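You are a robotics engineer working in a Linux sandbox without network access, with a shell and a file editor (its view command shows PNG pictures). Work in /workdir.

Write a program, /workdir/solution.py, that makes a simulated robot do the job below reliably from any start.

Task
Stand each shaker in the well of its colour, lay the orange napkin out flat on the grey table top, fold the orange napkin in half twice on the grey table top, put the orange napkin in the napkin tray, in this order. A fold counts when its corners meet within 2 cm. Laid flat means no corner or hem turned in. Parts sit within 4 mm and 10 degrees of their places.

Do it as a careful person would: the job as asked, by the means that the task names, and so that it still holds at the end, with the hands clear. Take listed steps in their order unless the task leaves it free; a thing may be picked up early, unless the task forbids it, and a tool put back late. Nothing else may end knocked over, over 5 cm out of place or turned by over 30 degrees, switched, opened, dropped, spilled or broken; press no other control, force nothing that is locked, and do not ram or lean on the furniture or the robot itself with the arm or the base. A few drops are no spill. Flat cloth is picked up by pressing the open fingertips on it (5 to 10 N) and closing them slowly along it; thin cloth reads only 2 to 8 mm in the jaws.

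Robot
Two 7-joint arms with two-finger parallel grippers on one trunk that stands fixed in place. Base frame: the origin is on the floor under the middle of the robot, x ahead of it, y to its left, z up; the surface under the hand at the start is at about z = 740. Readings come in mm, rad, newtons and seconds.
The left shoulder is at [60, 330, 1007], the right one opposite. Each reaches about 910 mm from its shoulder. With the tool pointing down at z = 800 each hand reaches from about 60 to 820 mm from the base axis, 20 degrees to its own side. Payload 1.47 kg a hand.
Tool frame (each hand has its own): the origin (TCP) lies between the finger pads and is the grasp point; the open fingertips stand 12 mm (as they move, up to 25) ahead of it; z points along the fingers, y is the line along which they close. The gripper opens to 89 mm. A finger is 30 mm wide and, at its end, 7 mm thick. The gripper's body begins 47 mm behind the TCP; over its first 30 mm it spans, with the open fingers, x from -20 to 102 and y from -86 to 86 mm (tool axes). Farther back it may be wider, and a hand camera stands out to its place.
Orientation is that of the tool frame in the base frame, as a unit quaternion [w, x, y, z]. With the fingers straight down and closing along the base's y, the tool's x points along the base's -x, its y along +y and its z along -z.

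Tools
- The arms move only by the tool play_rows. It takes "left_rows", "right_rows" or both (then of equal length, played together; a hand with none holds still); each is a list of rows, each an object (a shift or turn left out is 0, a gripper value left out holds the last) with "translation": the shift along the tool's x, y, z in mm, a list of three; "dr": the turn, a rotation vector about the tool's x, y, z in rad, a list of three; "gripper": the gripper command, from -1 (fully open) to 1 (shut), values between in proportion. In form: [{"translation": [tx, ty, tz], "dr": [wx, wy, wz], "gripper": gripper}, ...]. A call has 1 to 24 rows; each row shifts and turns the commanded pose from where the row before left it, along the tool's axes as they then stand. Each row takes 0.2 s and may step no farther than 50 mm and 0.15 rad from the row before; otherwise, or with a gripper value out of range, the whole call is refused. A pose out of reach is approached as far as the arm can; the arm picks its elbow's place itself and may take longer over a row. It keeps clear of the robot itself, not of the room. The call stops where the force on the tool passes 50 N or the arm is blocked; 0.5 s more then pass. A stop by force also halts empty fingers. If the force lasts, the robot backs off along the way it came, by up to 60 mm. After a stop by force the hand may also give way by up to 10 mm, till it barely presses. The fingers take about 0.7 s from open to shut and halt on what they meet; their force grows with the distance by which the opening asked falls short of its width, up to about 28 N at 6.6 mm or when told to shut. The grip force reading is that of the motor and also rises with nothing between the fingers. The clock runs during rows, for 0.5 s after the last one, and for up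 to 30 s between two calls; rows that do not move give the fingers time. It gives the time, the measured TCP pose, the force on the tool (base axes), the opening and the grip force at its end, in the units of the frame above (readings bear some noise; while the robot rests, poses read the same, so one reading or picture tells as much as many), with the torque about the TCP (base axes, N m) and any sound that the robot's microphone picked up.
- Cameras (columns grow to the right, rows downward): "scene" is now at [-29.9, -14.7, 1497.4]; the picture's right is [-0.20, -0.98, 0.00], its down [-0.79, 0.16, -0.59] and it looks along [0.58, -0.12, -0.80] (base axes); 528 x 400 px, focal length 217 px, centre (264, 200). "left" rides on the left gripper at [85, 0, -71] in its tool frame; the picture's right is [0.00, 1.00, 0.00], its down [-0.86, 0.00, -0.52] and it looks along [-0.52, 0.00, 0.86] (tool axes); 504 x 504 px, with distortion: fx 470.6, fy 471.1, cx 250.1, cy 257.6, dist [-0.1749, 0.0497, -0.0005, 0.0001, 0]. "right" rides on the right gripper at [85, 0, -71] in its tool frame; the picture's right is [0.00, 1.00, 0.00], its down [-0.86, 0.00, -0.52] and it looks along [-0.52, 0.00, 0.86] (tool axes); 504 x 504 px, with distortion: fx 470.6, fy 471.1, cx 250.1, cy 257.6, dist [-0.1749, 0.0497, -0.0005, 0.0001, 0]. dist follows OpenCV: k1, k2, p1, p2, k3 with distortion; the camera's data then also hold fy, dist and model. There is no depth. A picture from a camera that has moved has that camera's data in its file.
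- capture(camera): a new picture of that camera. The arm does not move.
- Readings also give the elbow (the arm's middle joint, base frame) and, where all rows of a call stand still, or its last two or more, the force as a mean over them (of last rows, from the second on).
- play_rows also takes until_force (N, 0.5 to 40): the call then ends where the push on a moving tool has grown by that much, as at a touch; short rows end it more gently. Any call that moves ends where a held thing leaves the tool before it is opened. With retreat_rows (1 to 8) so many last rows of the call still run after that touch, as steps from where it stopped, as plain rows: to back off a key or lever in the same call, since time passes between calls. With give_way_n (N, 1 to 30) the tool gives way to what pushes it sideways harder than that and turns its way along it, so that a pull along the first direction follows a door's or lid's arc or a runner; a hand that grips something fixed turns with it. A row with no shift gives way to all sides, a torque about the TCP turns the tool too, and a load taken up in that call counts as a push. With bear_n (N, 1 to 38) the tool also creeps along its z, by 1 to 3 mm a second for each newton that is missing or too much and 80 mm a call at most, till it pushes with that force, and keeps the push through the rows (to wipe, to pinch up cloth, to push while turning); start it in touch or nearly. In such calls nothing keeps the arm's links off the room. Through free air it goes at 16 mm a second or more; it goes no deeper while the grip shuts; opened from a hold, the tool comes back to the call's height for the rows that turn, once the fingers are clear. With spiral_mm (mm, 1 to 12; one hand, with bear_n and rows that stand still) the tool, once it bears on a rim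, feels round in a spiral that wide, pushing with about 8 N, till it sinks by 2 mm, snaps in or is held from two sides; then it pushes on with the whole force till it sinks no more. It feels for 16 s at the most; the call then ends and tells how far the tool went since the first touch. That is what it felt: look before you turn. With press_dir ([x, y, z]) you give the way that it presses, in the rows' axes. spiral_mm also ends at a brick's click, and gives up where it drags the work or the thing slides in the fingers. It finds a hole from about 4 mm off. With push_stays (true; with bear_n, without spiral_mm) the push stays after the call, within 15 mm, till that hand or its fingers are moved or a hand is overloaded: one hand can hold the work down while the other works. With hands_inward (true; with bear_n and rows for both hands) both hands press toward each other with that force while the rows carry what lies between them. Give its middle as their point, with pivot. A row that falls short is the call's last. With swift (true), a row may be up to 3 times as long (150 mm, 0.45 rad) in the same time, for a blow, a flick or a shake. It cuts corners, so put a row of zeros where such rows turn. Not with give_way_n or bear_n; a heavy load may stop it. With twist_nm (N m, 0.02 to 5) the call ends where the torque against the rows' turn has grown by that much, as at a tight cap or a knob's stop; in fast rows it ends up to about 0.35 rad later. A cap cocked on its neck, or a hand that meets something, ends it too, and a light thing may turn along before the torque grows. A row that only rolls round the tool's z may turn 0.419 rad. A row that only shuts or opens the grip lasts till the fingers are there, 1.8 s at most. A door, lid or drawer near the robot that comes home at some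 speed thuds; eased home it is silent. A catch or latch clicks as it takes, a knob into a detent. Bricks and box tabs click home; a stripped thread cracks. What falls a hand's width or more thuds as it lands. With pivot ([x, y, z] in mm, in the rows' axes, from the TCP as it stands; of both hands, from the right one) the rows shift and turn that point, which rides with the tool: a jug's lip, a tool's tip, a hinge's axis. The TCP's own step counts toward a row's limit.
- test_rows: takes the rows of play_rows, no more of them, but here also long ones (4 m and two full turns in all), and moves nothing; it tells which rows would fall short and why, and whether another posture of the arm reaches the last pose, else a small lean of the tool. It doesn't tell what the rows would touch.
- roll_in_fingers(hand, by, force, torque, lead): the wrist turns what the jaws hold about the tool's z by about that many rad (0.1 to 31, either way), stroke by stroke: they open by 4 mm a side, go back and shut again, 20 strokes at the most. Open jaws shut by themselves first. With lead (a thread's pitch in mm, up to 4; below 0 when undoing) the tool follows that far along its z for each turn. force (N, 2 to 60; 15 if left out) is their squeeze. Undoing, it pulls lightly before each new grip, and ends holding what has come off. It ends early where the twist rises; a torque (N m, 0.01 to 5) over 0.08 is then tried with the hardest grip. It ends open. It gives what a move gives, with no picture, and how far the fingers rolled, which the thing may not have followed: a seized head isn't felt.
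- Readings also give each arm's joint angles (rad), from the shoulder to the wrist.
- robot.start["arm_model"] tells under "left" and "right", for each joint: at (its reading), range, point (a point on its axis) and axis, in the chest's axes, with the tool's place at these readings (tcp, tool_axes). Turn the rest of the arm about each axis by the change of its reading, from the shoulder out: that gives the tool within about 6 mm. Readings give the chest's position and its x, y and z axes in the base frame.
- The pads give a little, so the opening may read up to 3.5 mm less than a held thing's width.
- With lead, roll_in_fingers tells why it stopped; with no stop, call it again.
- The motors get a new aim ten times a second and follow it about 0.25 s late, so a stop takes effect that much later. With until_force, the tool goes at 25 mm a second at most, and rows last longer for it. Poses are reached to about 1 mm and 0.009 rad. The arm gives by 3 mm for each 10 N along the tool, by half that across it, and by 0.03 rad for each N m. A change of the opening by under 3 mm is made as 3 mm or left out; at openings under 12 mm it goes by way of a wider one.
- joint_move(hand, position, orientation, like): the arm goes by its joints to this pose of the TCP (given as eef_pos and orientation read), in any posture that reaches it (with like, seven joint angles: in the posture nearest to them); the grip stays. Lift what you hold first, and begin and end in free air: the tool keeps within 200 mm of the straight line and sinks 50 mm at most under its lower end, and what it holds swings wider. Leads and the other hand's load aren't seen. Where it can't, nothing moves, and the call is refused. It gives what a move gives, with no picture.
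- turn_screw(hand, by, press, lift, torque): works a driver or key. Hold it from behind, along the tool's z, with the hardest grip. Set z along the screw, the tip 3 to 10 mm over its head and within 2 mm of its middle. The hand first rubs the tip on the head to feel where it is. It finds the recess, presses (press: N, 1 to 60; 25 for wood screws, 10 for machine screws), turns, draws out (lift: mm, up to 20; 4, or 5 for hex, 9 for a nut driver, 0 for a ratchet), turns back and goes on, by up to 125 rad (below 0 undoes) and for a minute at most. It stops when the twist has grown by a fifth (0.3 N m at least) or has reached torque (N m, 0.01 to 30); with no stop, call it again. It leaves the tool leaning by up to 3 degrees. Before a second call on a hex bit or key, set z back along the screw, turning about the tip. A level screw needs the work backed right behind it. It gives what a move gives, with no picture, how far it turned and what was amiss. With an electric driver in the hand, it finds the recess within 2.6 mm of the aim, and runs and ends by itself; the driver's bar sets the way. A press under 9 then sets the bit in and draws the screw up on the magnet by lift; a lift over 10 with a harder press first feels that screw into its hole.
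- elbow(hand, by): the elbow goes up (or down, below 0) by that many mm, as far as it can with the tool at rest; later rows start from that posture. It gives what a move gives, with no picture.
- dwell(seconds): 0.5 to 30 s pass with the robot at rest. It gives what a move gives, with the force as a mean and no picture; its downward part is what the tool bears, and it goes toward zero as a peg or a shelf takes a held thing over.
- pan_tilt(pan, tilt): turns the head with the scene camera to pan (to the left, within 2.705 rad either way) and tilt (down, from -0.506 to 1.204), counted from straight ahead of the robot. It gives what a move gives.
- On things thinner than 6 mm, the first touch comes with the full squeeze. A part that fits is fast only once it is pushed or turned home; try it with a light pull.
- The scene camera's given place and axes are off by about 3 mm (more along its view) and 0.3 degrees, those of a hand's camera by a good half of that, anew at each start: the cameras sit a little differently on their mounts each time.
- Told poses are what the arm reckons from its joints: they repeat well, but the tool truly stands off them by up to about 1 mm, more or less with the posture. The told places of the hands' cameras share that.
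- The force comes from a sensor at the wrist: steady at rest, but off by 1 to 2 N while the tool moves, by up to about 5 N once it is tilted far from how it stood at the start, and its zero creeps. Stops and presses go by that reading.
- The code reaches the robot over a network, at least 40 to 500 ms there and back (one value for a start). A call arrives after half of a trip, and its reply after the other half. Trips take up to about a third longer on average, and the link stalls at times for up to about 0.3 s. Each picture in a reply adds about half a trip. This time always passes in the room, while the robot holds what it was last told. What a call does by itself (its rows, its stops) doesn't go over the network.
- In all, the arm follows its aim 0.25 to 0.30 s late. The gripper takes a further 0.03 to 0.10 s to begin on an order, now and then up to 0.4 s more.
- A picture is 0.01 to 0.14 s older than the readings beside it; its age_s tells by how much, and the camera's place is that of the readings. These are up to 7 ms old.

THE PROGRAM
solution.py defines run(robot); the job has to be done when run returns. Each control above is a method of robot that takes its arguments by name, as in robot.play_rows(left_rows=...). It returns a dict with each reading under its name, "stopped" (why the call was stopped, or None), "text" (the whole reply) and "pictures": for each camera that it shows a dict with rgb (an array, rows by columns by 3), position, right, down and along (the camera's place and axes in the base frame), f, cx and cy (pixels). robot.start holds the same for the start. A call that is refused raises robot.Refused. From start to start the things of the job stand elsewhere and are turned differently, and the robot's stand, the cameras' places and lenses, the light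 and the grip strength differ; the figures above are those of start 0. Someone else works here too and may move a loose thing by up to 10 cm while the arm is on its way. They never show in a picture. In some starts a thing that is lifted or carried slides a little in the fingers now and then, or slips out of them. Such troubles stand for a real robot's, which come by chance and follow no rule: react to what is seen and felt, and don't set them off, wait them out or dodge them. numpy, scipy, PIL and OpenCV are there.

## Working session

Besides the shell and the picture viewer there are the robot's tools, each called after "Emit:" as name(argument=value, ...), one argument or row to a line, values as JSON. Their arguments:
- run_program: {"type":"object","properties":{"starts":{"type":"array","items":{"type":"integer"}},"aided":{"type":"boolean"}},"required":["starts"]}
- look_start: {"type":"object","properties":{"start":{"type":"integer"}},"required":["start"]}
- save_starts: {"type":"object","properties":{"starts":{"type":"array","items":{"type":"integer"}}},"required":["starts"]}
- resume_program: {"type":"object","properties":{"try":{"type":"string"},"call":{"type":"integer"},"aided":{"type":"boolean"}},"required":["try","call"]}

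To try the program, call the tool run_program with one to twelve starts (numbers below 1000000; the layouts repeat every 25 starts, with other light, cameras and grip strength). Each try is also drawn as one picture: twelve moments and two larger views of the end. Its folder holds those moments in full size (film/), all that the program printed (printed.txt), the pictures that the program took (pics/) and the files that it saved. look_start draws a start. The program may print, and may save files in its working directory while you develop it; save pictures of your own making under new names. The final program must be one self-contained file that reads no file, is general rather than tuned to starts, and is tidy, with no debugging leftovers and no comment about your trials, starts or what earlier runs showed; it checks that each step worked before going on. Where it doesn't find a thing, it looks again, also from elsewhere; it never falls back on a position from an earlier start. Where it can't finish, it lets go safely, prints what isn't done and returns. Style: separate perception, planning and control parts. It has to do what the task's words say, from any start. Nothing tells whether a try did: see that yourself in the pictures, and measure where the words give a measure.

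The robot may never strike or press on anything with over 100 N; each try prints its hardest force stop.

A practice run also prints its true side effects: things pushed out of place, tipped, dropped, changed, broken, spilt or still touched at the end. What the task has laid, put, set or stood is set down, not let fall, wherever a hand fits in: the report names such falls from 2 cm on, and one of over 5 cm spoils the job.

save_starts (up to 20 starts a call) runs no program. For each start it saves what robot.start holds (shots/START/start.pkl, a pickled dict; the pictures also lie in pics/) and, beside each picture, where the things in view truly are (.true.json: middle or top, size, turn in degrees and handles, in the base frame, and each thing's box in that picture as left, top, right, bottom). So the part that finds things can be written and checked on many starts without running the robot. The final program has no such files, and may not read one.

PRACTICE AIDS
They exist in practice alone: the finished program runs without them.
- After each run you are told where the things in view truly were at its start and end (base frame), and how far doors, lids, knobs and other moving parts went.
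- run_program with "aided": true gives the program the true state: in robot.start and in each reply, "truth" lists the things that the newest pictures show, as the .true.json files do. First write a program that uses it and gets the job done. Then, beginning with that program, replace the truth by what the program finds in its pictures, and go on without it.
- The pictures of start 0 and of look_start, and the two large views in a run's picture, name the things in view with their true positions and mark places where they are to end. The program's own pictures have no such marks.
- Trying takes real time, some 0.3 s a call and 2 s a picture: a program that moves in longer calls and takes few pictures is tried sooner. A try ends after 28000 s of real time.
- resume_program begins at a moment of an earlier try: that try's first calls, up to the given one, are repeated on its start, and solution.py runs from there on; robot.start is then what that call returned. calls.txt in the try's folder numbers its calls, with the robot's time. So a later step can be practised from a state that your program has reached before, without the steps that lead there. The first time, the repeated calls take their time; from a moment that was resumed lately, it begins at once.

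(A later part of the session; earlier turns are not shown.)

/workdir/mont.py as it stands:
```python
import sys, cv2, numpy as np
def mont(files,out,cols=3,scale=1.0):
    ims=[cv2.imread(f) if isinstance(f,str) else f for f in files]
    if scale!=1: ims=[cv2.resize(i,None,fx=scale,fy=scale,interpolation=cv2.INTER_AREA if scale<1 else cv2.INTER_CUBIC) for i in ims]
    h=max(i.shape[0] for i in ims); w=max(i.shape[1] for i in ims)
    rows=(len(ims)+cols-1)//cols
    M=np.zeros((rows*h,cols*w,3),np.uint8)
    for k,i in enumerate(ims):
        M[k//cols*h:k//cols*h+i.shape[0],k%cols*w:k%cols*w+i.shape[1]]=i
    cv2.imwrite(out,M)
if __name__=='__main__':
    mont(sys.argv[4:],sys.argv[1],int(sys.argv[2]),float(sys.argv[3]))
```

View /workdir/m0.png

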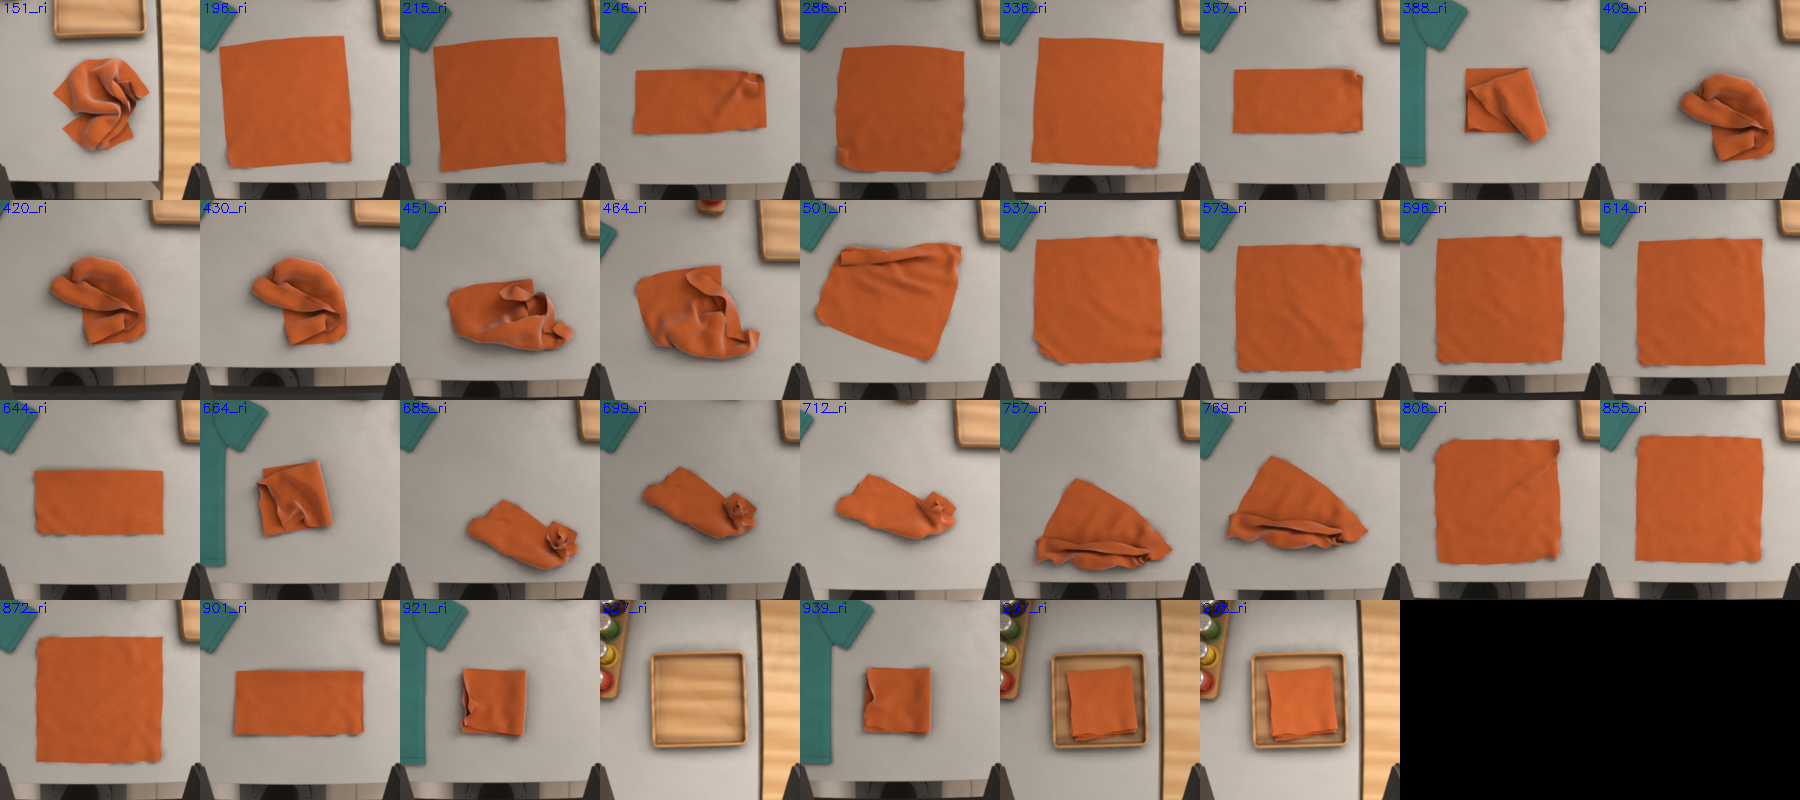

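View /workdir/m1.png

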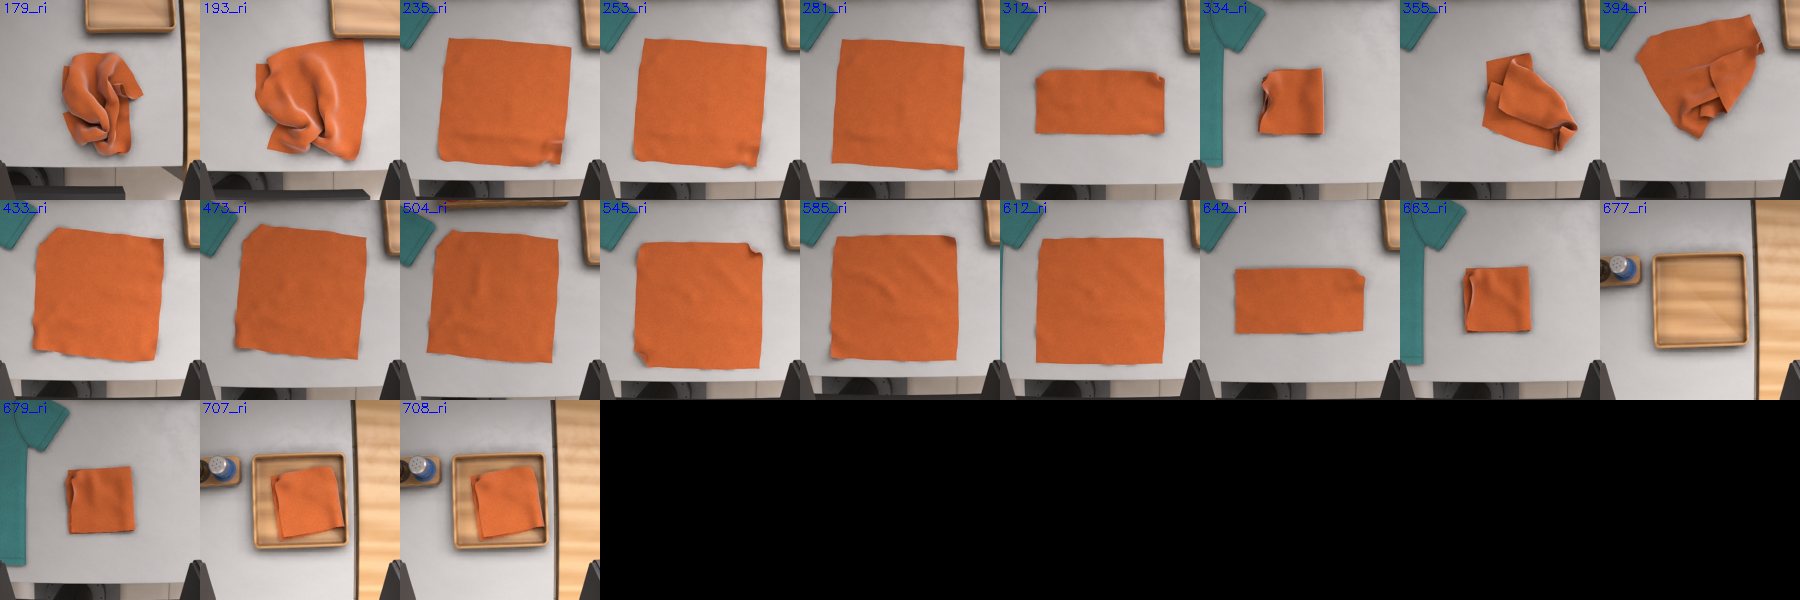

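```bash
cd /workdir/runs/082_start109; ls pics/*.png | sed 's/pics.//' | awk -F_ '($1>=367&&$1<=390)||($1>=644&&$1<=666)||($1>=901&&$1<=923)' | tr '\n' ' '; python3 ../../mont.py ../../m0.png 6 0.6 $(ls pics/*.png | awk -F'[/_]' '($2>=367&&$2<=390)||($2>=644&&$2<=666)||($2>=901&&$2<=923)')
```

```text
367_right.png 369_right.png 371_right.png 376_right.png 382_right.png 388_right.png 644_right.png 646_right.png 648_right.png 652_right.png 658_right.png 664_right.png 901_right.png 903_right.png 905_right.png 909_right.png 915_right.png 921_right.png 
```

View /workdir/m0.png

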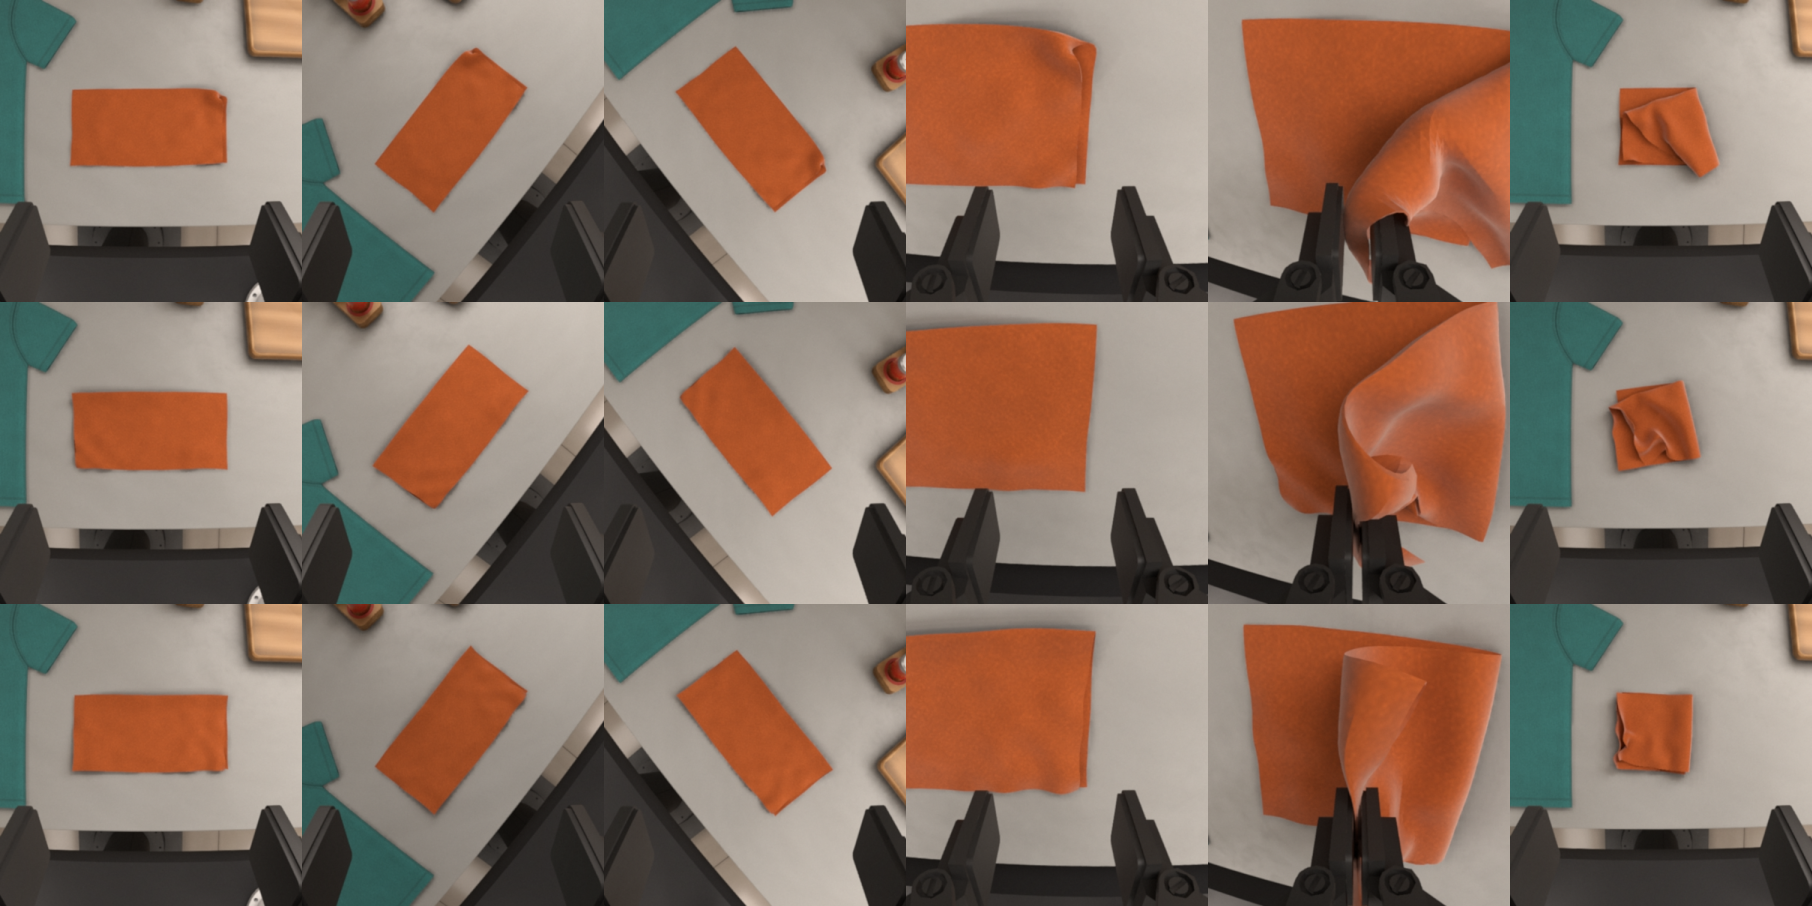

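```bash
cd /workdir && ls && wc -l src/*.py && cat build.sh && cat src/a_head.py
```

```text
__pycache__
build.sh
camlib.py
colours.pkl
curl.py
e1.py
ed.py
exp
heaps.py
last.sh
lay.py
lg.sh
lg2.sh
lg3.sh
lo.py
m0.png
m1.png
m2.png
mkset.py
mont.py
offl.py
pics
r.png
runs
shots
show.py
sidev.sh
solution.py
src
src_bak1
src_bak10
src_bak11
src_bak12
src_bak13
src_bak14
src_bak2
src_bak3
src_bak4
src_bak5
src_bak6
src_bak7
src_bak8
src_bak9
start0
surv.py
t1.py
t10.py
t11.py
t12.py
t13.py
t2.py
t20.py
t21.py
t22.py
t3.py
t30.py
t31.py
t32.py
t33.py
t4.py
t40.py
t41.py
t42.py
t43.py
t44.py
t45.py
t46.py
t47.py
t48.py
t49.py
t5.py
t50.py
t51.py
t52.py
t6.py
t60.py
t61.py
t62.py
t63.py
t64.py
t7.py
t70.py
t71.py
t72.py
t8.py
t80.py
t81.py
t82.py
t9.py
tidy1.py
views.py
   225 src/a_head.py
   401 src/b_percep.py
   230 src/c_napkin.py
   322 src/d_plan.py
   470 src/e_clothplan.py
   225 src/f_control.py
   244 src/g_shakers.py
   404 src/h_cloth.py
    35 src/i_run.py
   112 src/lib0.py
  2668 total
#!/bin/bash
cd /workdir; cat src/[a-y]_*.py "$@" > solution.py; python3 -m py_compile solution.py; date
"""Stand the shakers in their wells, spread the napkin, fold it twice and lay it in the tray.

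Lengths are in mm, angles in rad, forces in N; places are in the base frame unless named otherwise.
The file has five parts: geometry, perception, planning, control and the job's steps.
"""
import copy
import math
from contextlib import suppress
from dataclasses import dataclass, field, replace
from functools import lru_cache
from itertools import permutations, product, zip_longest

import cv2
import numpy as np
from scipy import ndimage
from scipy.optimize import linear_sum_assignment
from scipy.spatial import KDTree
from scipy.spatial.transform import Rotation

HANDS = ("left", "right")
TABLE_Z, TABLE_DEPTH = 740.0, 718.0

COLOURS = ("red", "yellow", "green", "black", "blue")   # the wells' order along the stand
SHAKER_RADIUS, SHAKER_HEIGHT = 18.0, 64.0
CAP_HOLE_CIRCLE = 8.0                                   # radius on which six of a cap's seven holes lie
FILLING_SIZE, FILLING_OFFSET = (50.0, 34.0), 5.0        # the filling's middle lies this far toward the foot
CROSS_EDGES = (-32.5, 23.0, 33.0)                       # a lying shaker's foot and its cap's two rims, from its middle
STAND_SIZE = (288.0, 60.0)
STAND_TOP = TABLE_Z + 22.0
WELL_PITCH, RING_RADIUS = 56.0, 25.3
WELL_FLOOR = TABLE_Z + 8.0
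TRAY_SIZE, TRAY_WALL = (196.0, 196.0), 8.0
TRAY_RIM, TRAY_FLOOR = TABLE_Z + 24.0, TABLE_Z + 5.0
NAPKIN_SIDE = 273.0

FULL_GAP = 89.0
CAMERA_IN_TOOL = np.array([85.0, 0.0, -71.0])
CAMERA_PITCH = 0.546                                    # at this tilt of the tool its camera looks straight down
UP = np.array([0.0, 0.0, 1.0])


class Trouble(Exception):
    """A step did not work out as planned."""


# ======================================================================================================
# Geometry
# ======================================================================================================

def norm(v):
    return float(np.linalg.norm(v))


def unit(v):
    v = np.asarray(v, float)
    return v / (np.linalg.norm(v) + 1e-12)


def heading(angle):
    return np.array([math.cos(angle), math.sin(angle)])


def azimuth(v):
    return math.atan2(v[1], v[0])


def left_of(v):
    return np.array([-v[1], v[0]])


def wrap(angle, period=2 * math.pi):
    return (angle + period / 2) % period - period / 2


def at_height(xy, z):
    """Points of the plan, given a height."""
    xy = np.asarray(xy, float)[..., :2]
    return np.concatenate([xy, np.full(xy.shape[:-1] + (1,), float(z))], axis=-1)


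def turn_matrix(vector):
    return Rotation.from_rotvec(vector).as_matrix()


def turn_vector(matrix):
    return Rotation.from_matrix(matrix).as_rotvec()


def tool_frame(yaw, tilt=0.0):
    """Tool axes with the fingers down and the camera's side toward yaw; tilt swings the tips toward yaw."""
    out = at_height(heading(yaw), 0.0)
    z = out * math.sin(tilt) - UP * math.cos(tilt)
    x = out * math.cos(tilt) + UP * math.sin(tilt)
    return np.column_stack([x, np.cross(z, x), z])


def leaned(frame, toward, angle):
    """The frame with the tool's back end leaned toward a direction of the plan."""
    return turn_matrix(angle * at_height(left_of(unit(toward)), 0.0)) @ frame


def closing_yaw(direction, near):
    """Of the two yaws at which the fingers close along this direction, the one nearest to a given yaw."""
    return near + wrap(azimuth(direction) + math.pi / 2 - near, math.pi)


def fingertip_pose(xy, height, frame):
    """The tool pose that has the shut fingers' tips at this height over the table."""
    return at_height(xy, TABLE_Z + height) - tip_length(0.0) * frame[:, 2], frame


def camera_pose(place, yaw=0.0, tilt=CAMERA_PITCH):
    """The tool pose that brings the hand's camera to this place."""
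    frame = tool_frame(yaw, tilt)
    return np.asarray(place, float) - frame @ CAMERA_IN_TOOL, frame


def tip_length(gap):
    """How far the fingertips stand ahead of the TCP; the fingers swing on links."""
    return math.sqrt(61.6 ** 2 - (gap / 2 - 6.0) ** 2) - 36.1


def gripper_boxes(gap):
    """The gripper as boxes (low corner, high corner) in the tool frame; the fingers' boxes come first."""
    tip, inner = tip_length(gap), gap / 2
    elbow_y, elbow_z = np.interp(gap, [0, 44, 89], [54, 73, 87]), np.interp(gap, [0, 44, 89], [-35, -46, -64])
    half = [((-16, inner, tip - 9), (16, inner + 7.5, tip)),
            ((-16, inner, tip - 40), (16, inner + 14.5, tip - 8)),
            ((-16, inner + 1, -50), (16, inner + 17, tip - 40)),
            ((-16, max(inner - 10, 0), -50), (16, inner + 1, tip - 50))]
    for share in (0.33, 0.66, 1.0):
        y = inner + 17 + share * (elbow_y - inner - 17)
        z = tip - 44 + (share - 0.33) * (elbow_z - tip + 44)
        half.append(((-9, y - 16, z - 22), (9, y, z)))
    boxes = []
    for low, high in half:
        boxes += [(low, high), ((low[0], -high[1], low[2]), (high[0], -low[1], high[2]))]
    boxes += [((-26, -53, -100), (26, 53, -47)), ((-38, -50, -250), (38, 50, -100)),
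              ((-58, -16, -121), (-30, 16, -79)), ((72, -14, -101), (109, 14, -64))]
    return [(np.array(low, float), np.array(high, float)) for low, high in boxes]


@dataclass
class Slab:
    """An upright box on the table, such as the stand or the tray."""
    centre: np.ndarray
    yaw: float
    size: tuple
    top: float

    def point(self, along, across=0.0):
        axis = heading(self.yaw)
        return self.centre + along * axis + across * left_of(axis)

    def outline(self):
        """Points all round its edge."""
        shares = np.linspace(-0.5, 0.5, 17)
        return np.array([self.point(*np.multiply(pair, self.size)) for share in shares for end in (-0.5, 0.5)
                         for pair in ((share, end), (end, share))])

    def moved(self, shift, turn):
        return replace(self, centre=self.centre + shift, yaw=self.yaw + turn)

    def distance(self, xy):
        """Signed distance in the plan from the outline."""
        axis = heading(self.yaw)
        offset = np.asarray(xy)[..., :2] - self.centre
        over = np.abs(np.stack([offset @ axis, offset @ left_of(axis)], -1)) - np.array(self.size) / 2
        return np.linalg.norm(np.maximum(over, 0), axis=-1) + np.minimum(over.max(-1), 0)


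@dataclass
class Quad:
    """A four-sided outline in the plan; its corners run anticlockwise, side k from corner k to corner k + 1."""
    corners: np.ndarray

    @property
    def centre(self):
        return self.corners.mean(0)

    @property
    def sides(self):
        return np.roll(self.corners, -1, 0) - self.corners

    @property
    def lengths(self):
        return np.linalg.norm(self.sides, axis=1)

    def facing(self, direction):
        """The same outline, numbered so that side 0 is the one that faces this direction."""
        first = np.argmax([-left_of(unit(side)) @ direction for side in self.sides])
        return Quad(np.roll(self.corners, -first, 0))

    def diagonal(self, k):
        """The direction in which corner k points."""
        return unit(self.corners[k] - self.corners[k - 2])


def well_of(stand, colour):
    return stand.point((COLOURS.index(colour) - 2) * WELL_PITCH)


class Grid:
    """A raster over the plan; rows run along x and columns along y."""

    def __init__(self, low, high, step):
        self.low, self.step = np.array(low, float), float(step)
        axes = [np.arange(a, b + step / 2, step) for a, b in zip(low, high)]
        self.xy = np.stack(np.meshgrid(*axes, indexing="ij"), -1)
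        self.shape = self.xy.shape[:2]

    @classmethod
    def around(cls, centre, half, step):
        return cls(np.asarray(centre)[:2] - half, np.asarray(centre)[:2] + half, step)

    def place(self, cells):
        return self.low + np.asarray(cells, float) * self.step

    def read(self, layer, xy, order=1):
        """The layer's values at points of the plan; zero outside the raster."""
        cells = (np.asarray(xy, float)[..., :2] - self.low) / self.step
        values = ndimage.map_coordinates(layer.astype(np.float32), cells.reshape(-1, 2).T, order=order)
        return values.reshape(cells.shape[:-1])
```

```bash
cd /workdir && cat src/h_cloth.py
```

```text
# ---- napkin ------------------------------------------------------------------------------------------

def locate_tray(arms, world):
    if tray := find_tray([look_down(arms, world.tray.centre)], world.table):
        world.tray = tray
    else:
        survey(arms, world)


def view_napkin(arms, world, yaw=0.0):
    """A top view of the whole napkin; where it isn't in view, it is looked for again."""
    for height in (500.0, 530.0, 560.0, 560.0):
        z = TABLE_Z + world.floor(world.napkin) + 1.5 + 2.5 * world.folds
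        try:
            napkin = Napkin(look_down(arms, world.napkin, height, yaw), Grid.around(world.napkin, 290, 1.0), z)
        except Trouble:
            survey(arms, world)
            continue
        world.napkin = napkin.outline.min(0) / 2 + napkin.outline.max(0) / 2
        if not napkin.cut_off:
            return napkin
    raise Trouble("the napkin is not wholly in view")


def measure_napkin(arms, world):
    """A top view of the napkin, and its quad free of the camera's error."""
    yaws = (-0.9, 0.9)
    centre, views = world.napkin, []
    for yaw in yaws:
        world.napkin = centre
        views.append(view_napkin(arms, world, yaw=yaw))
    if norm(views[0].centre - views[1].centre) > 9.0:
        raise Trouble("the napkin has been moved")
    return views[1], without_camera_error([view.quad for view in views], yaws)


def take_corner(arms, world, napkin, hand, corner, yaw, face=1.0, drawing=False):
    """Pinch one layer at a corner, after a close look at it. Returns how far in from the tip it is held."""
    kind = "top layer" if face > 0 and (world.folds or napkin.spread > 0.8) else "all layers"
    for _ in range(3):
        arms.hover({hand: edge_pinch(corner.tip, corner.outward, yaw, TIP_PINCHES[kind], 1)})
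        close = Napkin(arms.look(hand), Grid.around(corner.tip, 90, 0.7), napkin.z)
        seen = [c for c in close.corners if norm(c.tip - corner.tip) < 45 and c.outward @ corner.outward > 0.7]
        corner = max(seen, key=lambda c: c.sharpness - norm(c.tip - corner.tip) / 100, default=corner)
        if np.linalg.norm(close.outline - corner.tip, axis=1).min() > 12.0:
            raise Trouble("the napkin's corner is not where it lay")
        pinch = edge_pinch(corner.tip, corner.outward, closing_yaw(corner.outward, yaw), TIP_PINCHES[kind], 1, drawing)
        if not can_press(world, {hand: pinch}):
            raise Trouble("the napkin's corner cannot be taken where it now lies")
        arms.touch_down({hand: pinch}, world.floor(pinch.start))
        arms.rub({hand: pinch}, 8.0)
        if arms.holds_cloth(hand, 1.3):
            arms.lift(8.0, hand)
            return TIP_PINCHES[kind][1]
        arms.rub({hand: pinch.reverse()}, 4.0)
        kind = "deeper"
    raise Trouble(f"the {hand} hand gets no hold on the napkin's corner")


def hem_poses(middle, yaw, span, height, yaws):
    """Both hands' poses at the ends of a held hem that lies square to this yaw."""
    half = span / 2 * left_of(heading(yaw))
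    return {hand: reaching_pose(hand, middle + SIDES[hand] * half, height, tool_frame(yaws[hand])) for hand in HANDS}


def pull_taut(arms, middle, yaw, span, yaws):
    """Part the hands by steps till the hem between them is taut. Returns the span at which it is just straight."""
    def tension():
        poses = hem_poses(middle, yaw, span, 330.0, yaws)
        arms.move({hand: [Step(*pose), Step(rows=3)] for hand, pose in poses.items()})
        return (arms.force("right") - arms.force("left"))[:2] @ left_of(heading(yaw)) / 2

    pull = tension()
    zero = min(pull, 3.0)   # the sensors are off by no more than this
    while pull - zero < 1.2 and span < 1.24 * NAPKIN_SIDE and all(map(arms.holds_cloth, HANDS)):
        span += 10.0
        pull = tension()
    return span - 2.0 - np.clip(1.5 * (pull - zero), 0.0, 20.0)


def hang_and_lay(arms, world, napkin, plan):
    """Take two corners, let the napkin hang from them and draw it down onto the work area."""
    area = world.work_area
    first, second = plan.corners
    world.hangs, world.tried = world.hangs + 1, [corner.tip for corner in plan.corners.values()]
    arms.make_way(second, plan.corners[first].tip)
    depths = {first: take_corner(arms, world, napkin, first, plan.corners[first], plan.yaws[first], plan.face)}
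    other = corner_point(plan.corners[second])
    arms.carry_cloth([{first: aside_pose(arms.fingertips(first)[:2], arms.pose(first)[1], other)}], 25.0)
    depths[second] = take_corner(arms, world, napkin, second, plan.corners[second], plan.yaws[second], plan.face,
                                 drawing=True)
    tips = {hand: arms.fingertips(hand)[:2] for hand in HANDS}
    away, aside = unit(tips[first] - tips[second]), arms.pose(first)[1]

    span = np.clip(norm(tips[first] - tips[second]), 180.0, 200.0)
    apart = np.clip(span - norm(tips[first] - tips[second]), 0.0, 40.0)
    start, start_yaw = (tips[first] + tips[second]) / 2, azimuth(tips["left"] - tips["right"]) - math.pi / 2
    hang = area.point(-plan.lead * 40.0)
    way = [{first: fingertip_pose(tips[first] + 0.75 * apart * away, 40.0, aside),
            second: fingertip_pose(tips[second] - 0.25 * apart * away, 40.0, arms.pose(second)[1])}]
    for share, height in ((0.33, 170.0), (0.66, 280.0), (1.0, 330.0)):
        yaws = {hand: plan.yaws[hand] + share * (plan.laid_yaws[hand] - plan.yaws[hand]) for hand in HANDS}
        yaw = start_yaw + share * wrap(area.yaw - start_yaw)
        way.append(hem_poses(start + share * (hang - start), yaw, span, height, yaws))
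    arms.carry_cloth(way, 30.0)
    span = pull_taut(arms, hang, area.yaw, span, plan.laid_yaws)

    is_diagonal = span > NAPKIN_SIDE
    length = NAPKIN_SIDE / math.sqrt(2) if is_diagonal else 0.5 * span + 115.0
    way = [hem_poses(area.point(plan.lead * (length - 122.0 - before)), area.yaw, span, max(height, 4.0),
                     plan.laid_yaws) for before, height in laying_way(length, 65.0)]
    arms.carry_cloth(way[:1], 25.0)
    arms.carry_cloth(way[1:], 20.0)
    for hand in HANDS:
        arms.feel_down(hand, TABLE_Z + 15.0, 3.0)
    gap = max(depths.values()) + 8.0
    ends = {hand: (gap / 2 + 2.0) * laid_outward(area, hand, plan.lead) for hand in HANDS}
    arms.rub({hand: Stroke(np.zeros(2), end, plan.laid_yaws[hand], (0.0, gap)) for hand, end in ends.items()},
             6.0, bearing=False)
    arms.lift(30.0, *HANDS)
    world.laid_down(area.centre, [] if is_diagonal else [arms.fingertips(hand)[:2] for hand in HANDS])


def inspect_corners(arms, napkin):
    """How far each corner of the open napkin is turned in and how high it stands, as seen from both sides."""
    across = -unit(napkin.quad.sides[0])
    arms.travel({hand: (at_height(napkin.centre + SIDES[hand] * 165.0 * across, TABLE_Z + 350.0),
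                        tool_frame(azimuth(SIDES[hand] * across))) for hand in HANDS}, FULL_GAP)
    views = [Napkin(arms.look(hand), napkin.grid, napkin.z) for hand in HANDS]
    if any(view.cut_off or np.abs(view.quad.corners - napkin.quad.corners).max() > 14.0 for view in views):
        raise Trouble("the napkin has been moved")
    return corner_flaws(views, napkin.quad)


def bend_back(arms, hand, corner, outward, yaw):
    """Take a tip that curls up and turn it inward like a page: held upright, it is thereby bent the other way."""
    def at(depth, height, **options):
        return Step(*fingertip_pose(corner - depth * outward, height, tool_frame(yaw)), **options)

    arms.move({hand: [at(20, 30, gap=48.0), at(20, 4, rows=3), Step(gap=10.0, rows=2), Step(gap=0.0), Step()]})
    if arms.holds_cloth(hand):
        way = [at(*point) for point in BEND_WAY] + [Step(rows=4)] + [at(*point) for point in BEND_WAY[3:0:-1]]
        arms.move({hand: way + [at(40, 44)]}, pace=14.0)
    arms.move({hand: [Step(gap=16.0), at(0, 45), at(-5, 70)]}, pace=14.0)


def touch_up(arms, world, napkin, job):
    """Work on a corner of the open napkin, after a close look at it; one that cannot be reached is left."""
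    k, quad, outward = job.corner, napkin.quad, napkin.quad.diagonal(job.corner)
    cost, hand, yaw = corner_pinch(world, quad, k)
    if cost < math.inf:
        arms.make_way(other_hand(hand), quad.corners[k])
        arms.hover({hand: smoothing_stroke(quad.corners[k], outward, yaw, 0.0)})
        corner = hem_crossing(arms.look(hand), quad, k, napkin.z)
        if job.kind == "bend":
            bend_back(arms, hand, corner, outward, yaw)
        else:
            stroke = smoothing_stroke(corner, outward, yaw, job.gap)
            arms.touch_down({hand: stroke})
            arms.rub({hand: stroke}, 8.0)
            arms.lift(25.0, hand)
    world.touch_ups.append(job)


def slide_napkin(arms, world, napkin, hand, stroke):
    """Press the shut fingers on the napkin's leading edge and draw it along."""
    arms.make_way(other_hand(hand), min(stroke.start, stroke.end, key=lambda xy: SIDES[hand] * xy[1]))
    arms.hover({hand: stroke})
    close = Napkin(arms.look(hand), Grid.around(stroke.start, 90, 1.0), napkin.z)
    if not close.grid.read(close.mask, stroke.start, order=0):
        raise Trouble("the napkin has been moved")
    arms.touch_down({hand: stroke}, 15.0)
    arms.rub({hand: stroke}, 6.0)
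    arms.lift(25.0, hand)
    world.napkin = world.napkin + stroke.end - stroke.start


def trail_out(arms, world, hand):
    """Lay the napkin that hangs from one hand across the work area, so that it trails behind the hand."""
    area = world.work_area
    ahead = unit(area.point(-0.6, SIDES[hand]) - area.centre)
    frame = tool_frame(closing_yaw(ahead, arms.yaw(hand)))
    way = [reaching_pose(hand, area.centre + (160.0 - before) * ahead, max(height, 5.0), frame)
           for before, height in laying_way(330.0, 20.0)]
    arms.move({hand: [Step(*reaching_pose(hand, arms.fingertips(hand)[:2], 330.0, arms.pose(hand)[1]))]}, pace=30.0)
    arms.move({hand: [Step(*pose) for pose in way]}, pace=24.0)
    world.laid_down(area.centre)


def draw_out(arms, world, napkin):
    """Lift the napkin by one tip and trail it across the work area, which bares other corners."""
    plan = plan_draw(world, napkin)
    if plan is None:
        raise Trouble("the napkin lies where no hand can take it")
    hand, tip, yaw = plan
    places = (tip.tip, world.work_area.point(0.0, -SIDES[hand] * 150.0))
    arms.make_way(other_hand(hand), min(places, key=lambda xy: SIDES[hand] * xy[1]))
    take_corner(arms, world, napkin, hand, tip, yaw)
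    trail_out(arms, world, hand)
    let_go(arms, world)


def let_go(arms, world):
    """Lay down whatever the hands still hold, and open them."""
    empty = [hand for hand in HANDS if not arms.holds_cloth(hand)]
    holding = [hand for hand in HANDS if hand not in empty]
    if empty:
        arms.set_gap(48.0, *empty)
        arms.lift(40.0, *empty)
    if len(holding) == 1 and arms.fingertips(holding[0])[2] > TABLE_Z + 35.0:
        arms.make_way(empty[0], world.work_area.point(0.0, SIDES[empty[0]] * 150.0))
        trail_out(arms, world, holding[0])
    if holding:
        drops = {hand: max(arms.fingertips(hand)[2] - TABLE_Z - 10.0, 0.0) for hand in holding}
        arms.move({hand: [Step(arms.position(hand) - drop * UP)] for hand, drop in drops.items()}, pace=20.0)
        arms.set_gap(48.0, *holding)
        arms.lift(40.0, *holding)


def open_up(arms, world, napkin, face=1.0):
    """Hang the napkin from two corners; while none are surely in view, it is slid about, which draws its pleats out."""
    plan, goal = plan_spread(world, napkin, face), world.work_area.centre
    if not world.folds and world.slides < 2 and (plan is None or plan.doubt > SURE_PAIR and napkin.spread < 0.6):
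        world.slides += 1
        if norm(goal - napkin.centre) < 60.0:
            surest = min(napkin.corners, key=lambda corner: corner.doubt, default=napkin.blunt_corner(0))
            goal = goal + 60.0 * unit(surest.outward)
        if slide := plan_slide(world, napkin, goal):
            return slide_napkin(arms, world, napkin, *slide)
    return hang_and_lay(arms, world, napkin, plan) if plan else draw_out(arms, world, napkin)


def flatten(arms, world, napkin):
    """Take one step toward a flat napkin in the work area. Returns whether it lay so already."""
    goal = world.work_area.centre
    jobs = plan_touch_ups(world, napkin, *inspect_corners(arms, napkin)) if is_spread(napkin) else None
    cramped = any(corner_pinch(world, napkin.quad, job.corner)[0] == math.inf for job in jobs or [])
    astray = jobs is not None and norm(goal - napkin.centre) > (8.0 if cramped else 40.0)
    if astray and (slide := plan_slide(world, napkin, goal)):
        slide_napkin(arms, world, napkin, *slide)
    elif jobs:
        for job in jobs:
            touch_up(arms, world, napkin, job)
    elif jobs is None and is_spread(napkin):    # a tip that does not yield is tucked under: turn the napkin over
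        open_up(arms, world, napkin, face=-1.0)
    elif jobs is None or wavy_corners(napkin, 8.0 + min(world.hangs, 3)).any():
        open_up(arms, world, napkin)
    else:
        return True
    return False


def come_down(arms, world, napkin, strokes):
    """Set the fingertips on the napkin where their strokes start, after a look that shows it unmoved."""
    for hand in set(HANDS) - set(strokes):
        arms.make_way(hand, napkin.centre)
    arms.hover(strokes)
    hand = next(iter(strokes))
    if not napkin.is_unmoved(arms.look(hand)):
        raise Trouble("the napkin has been moved")
    arms.touch_down(strokes, world.floor(strokes[hand].start))


def square_up(arms, world, napkin, strokes):
    """Press the shut fingers on two opposite corners and draw them apart."""
    come_down(arms, world, napkin, strokes)
    arms.rub(strokes, 6.0)
    arms.lift(25.0, *HANDS)
    world.squarings += 1


def make_fold(arms, world, napkin, fold):
    """Make the first fold."""
    middle = np.mean([pinch.start for pinch in fold.pinches.values()], axis=0)
    come_down(arms, world, napkin, fold.pinches)
    arms.rub(fold.pinches, 8.0)
    if not all(map(arms.holds_cloth, HANDS)):
        arms.rub({hand: pinch.reverse() for hand, pinch in fold.pinches.items()}, 4.0)
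        raise Trouble("the fingers get no hold on the line of the fold")

    ahead = heading(azimuth(fold.lead) + fold.turn)

    def poses(point, height, turn, lean=0.0):
        spin = turn_matrix(turn * UP)[:2, :2]
        return {hand: reaching_pose(hand, point + spin @ (pinch.start - middle), height,
                                    leaned(tool_frame(pinch.yaw + turn), ahead, lean))
                for hand, pinch in fold.pinches.items()}

    way = [poses(fold.end - before * ahead, max(height, 8.0), fold.turn,
                 fold.lean * np.interp(height, (0, 25, 55), (1, 0.67, 0)))
           for before, height in laying_way(FOLD_HANG, 50.0)]
    arms.carry_cloth([poses(middle, FOLD_HANG + 15.0, 0.0), way[0]], 20.0)
    arms.carry_cloth(way[1:], 16.0)
    leaving = [poses(fold.end + beyond * ahead, height, fold.turn, fold.lean)
               for beyond, height in ((28.0, 22.0), (36.0, 60.0))]
    arms.move({hand: [Step(gap=18.0), Step(rows=2), *(Step(*waypoint[hand]) for waypoint in leaving)]
               for hand in HANDS}, pace=10.0)
    world.napkin, world.creases, world.hangs, world.tried = fold.end - 50.0 * ahead, [ahead], 0, []
    world.first_folds += 1


def sweep_up(arms, world, napkin, hand, pinch):
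    """Take all layers at an edge of the folded napkin."""
    come_down(arms, world, napkin, {hand: pinch})
    arms.rub({hand: pinch}, 9.0)
    world.misses = 0 if arms.holds_cloth(hand, 1.3) else world.misses + 1
    if world.misses:
        arms.rub({hand: pinch.reverse()}, 4.0)
        raise Trouble("the fingers get no hold on the folded napkin")


def flip_over(arms, world, napkin, flip):
    """Make the second fold; before the end is laid down, a look shows where the other end now lies."""
    hand = flip.hand
    sweep_up(arms, world, napkin, hand, flip.pinch)
    arms.carry_cloth([{hand: flip.pose(*point)} for point in FLIP_RISE], 14.0)
    arms.move({hand: [Step()]})
    shift = flip.correction(corner_shift(arms.look(hand), flip.strip, [2, 3], napkin.z))
    fall = [flip.pose(*point) for point in FLIP_FALL]
    arms.carry_cloth([{hand: (position + shift, frame)} for position, frame in fall], 14.0)
    leaving = [Step(position + shift, frame, gap, rows=2) for position, frame, gap in flip.leaving()]
    arms.move({hand: leaving}, pace=10.0)
    world.napkin, world.presses = flip.strip.centre + NAPKIN_SIDE / 4 * flip.ahead, 0
    world.creases.append(-flip.ahead)


def press_hem(arms, world, napkin):
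    """The second fold's pinch leaves the top hem standing up: stroke it out, crease it the other way and smooth it."""
    if plan := plan_hem_press(world, napkin.quad):
        hand, outward = plan
        come_down(arms, world, napkin, {hand: outward})
        for stroke in (outward, outward.reverse(), outward):
            arms.rub({hand: stroke}, 6.0)
        arms.lift(40.0, hand)
    world.presses += 1


def put_in_tray(arms, world, napkin, tow):
    """Slide the folded napkin over the tray's rim by its closed corner; lifted clear, it would fall open."""
    hand, twist = tow.hand, 0.0
    sweep_up(arms, world, napkin, hand, tow.pinch)
    arms.lift(18.0, hand)
    for before in tow.stations:
        arms.carry_cloth([{hand: tow.pose(before, twist)}], 16.0)
        if before in TRAY_CHECKS:
            twist = np.clip(twist - trailing_angle(arms.look("scene"), arms.fingertips(hand)[:2], tow.ahead), -0.8, 0.8)
            arms.carry_cloth([{hand: tow.pose(before, twist)}], 16.0)
    arms.move({hand: [Step(gap=24.0), Step(rows=2)]})
    arms.lift(60.0, hand)
    world.napkin = world.tray.centre


def fold_further(arms, world):
    """Make the fold that is due; before the first, the napkin is drawn square."""
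    napkin, quad = measure_napkin(arms, world)
    plan, make = ((plan_first_fold, make_fold), (plan_second_fold, flip_over))[world.folds]
    if not world.folds and (strokes := plan_squaring(world, quad)):
        square_up(arms, world, napkin, strokes)
    elif fold := plan(world, quad):
        make(arms, world, napkin, fold)
    else:
        open_up(arms, world, napkin)


def napkin_round(arms, world):
    """Look, and do what is due next for the napkin. Returns whether it lies folded in the tray."""
    if world.folds == 2 and world.presses:
        locate_tray(arms, world)
    napkin = view_napkin(arms, world)
    if is_spread(napkin):
        world.creases = []
    if not world.folds:
        if flatten(arms, world, napkin):
            fold_further(arms, world)
        return False
    in_tray, smooth = bool(world.floor(napkin.centre)), is_smooth(napkin, world.folds)
    square = is_folded(napkin, world.creases, 8.0 + min(world.first_folds, 4) + 5.0 * in_tray)
    if square and world.folds == 2 and not in_tray and world.presses < (1 if smooth else 2):
        press_hem(arms, world, napkin)
    elif not (square and smooth):
        (open_up if world.folds == 1 else draw_out)(arms, world, napkin)
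    elif world.folds == 1:
        fold_further(arms, world)
    elif overhang(world, napkin) > 0.0 and (tow := plan_tow(world, napkin)):
        put_in_tray(arms, world, napkin, tow)
    elif overhang(world, napkin) > 12.0:
        draw_out(arms, world, napkin)
    else:
        return True
    return False


def room_round(arms, world):
    """Choose the work area, and slide the stand off if it is in the napkin's way. Returns whether that is settled."""
    if world.retreats:
        survey(arms, world)
    world.work_area = plan_work_area(world)
    shift = plan_stand_retreat(world) if world.retreats < 3 else None
    if shift is not None:
        world.retreats += 1
        slide_stand(arms, world, shift, 0.0)
    return shift is None
```

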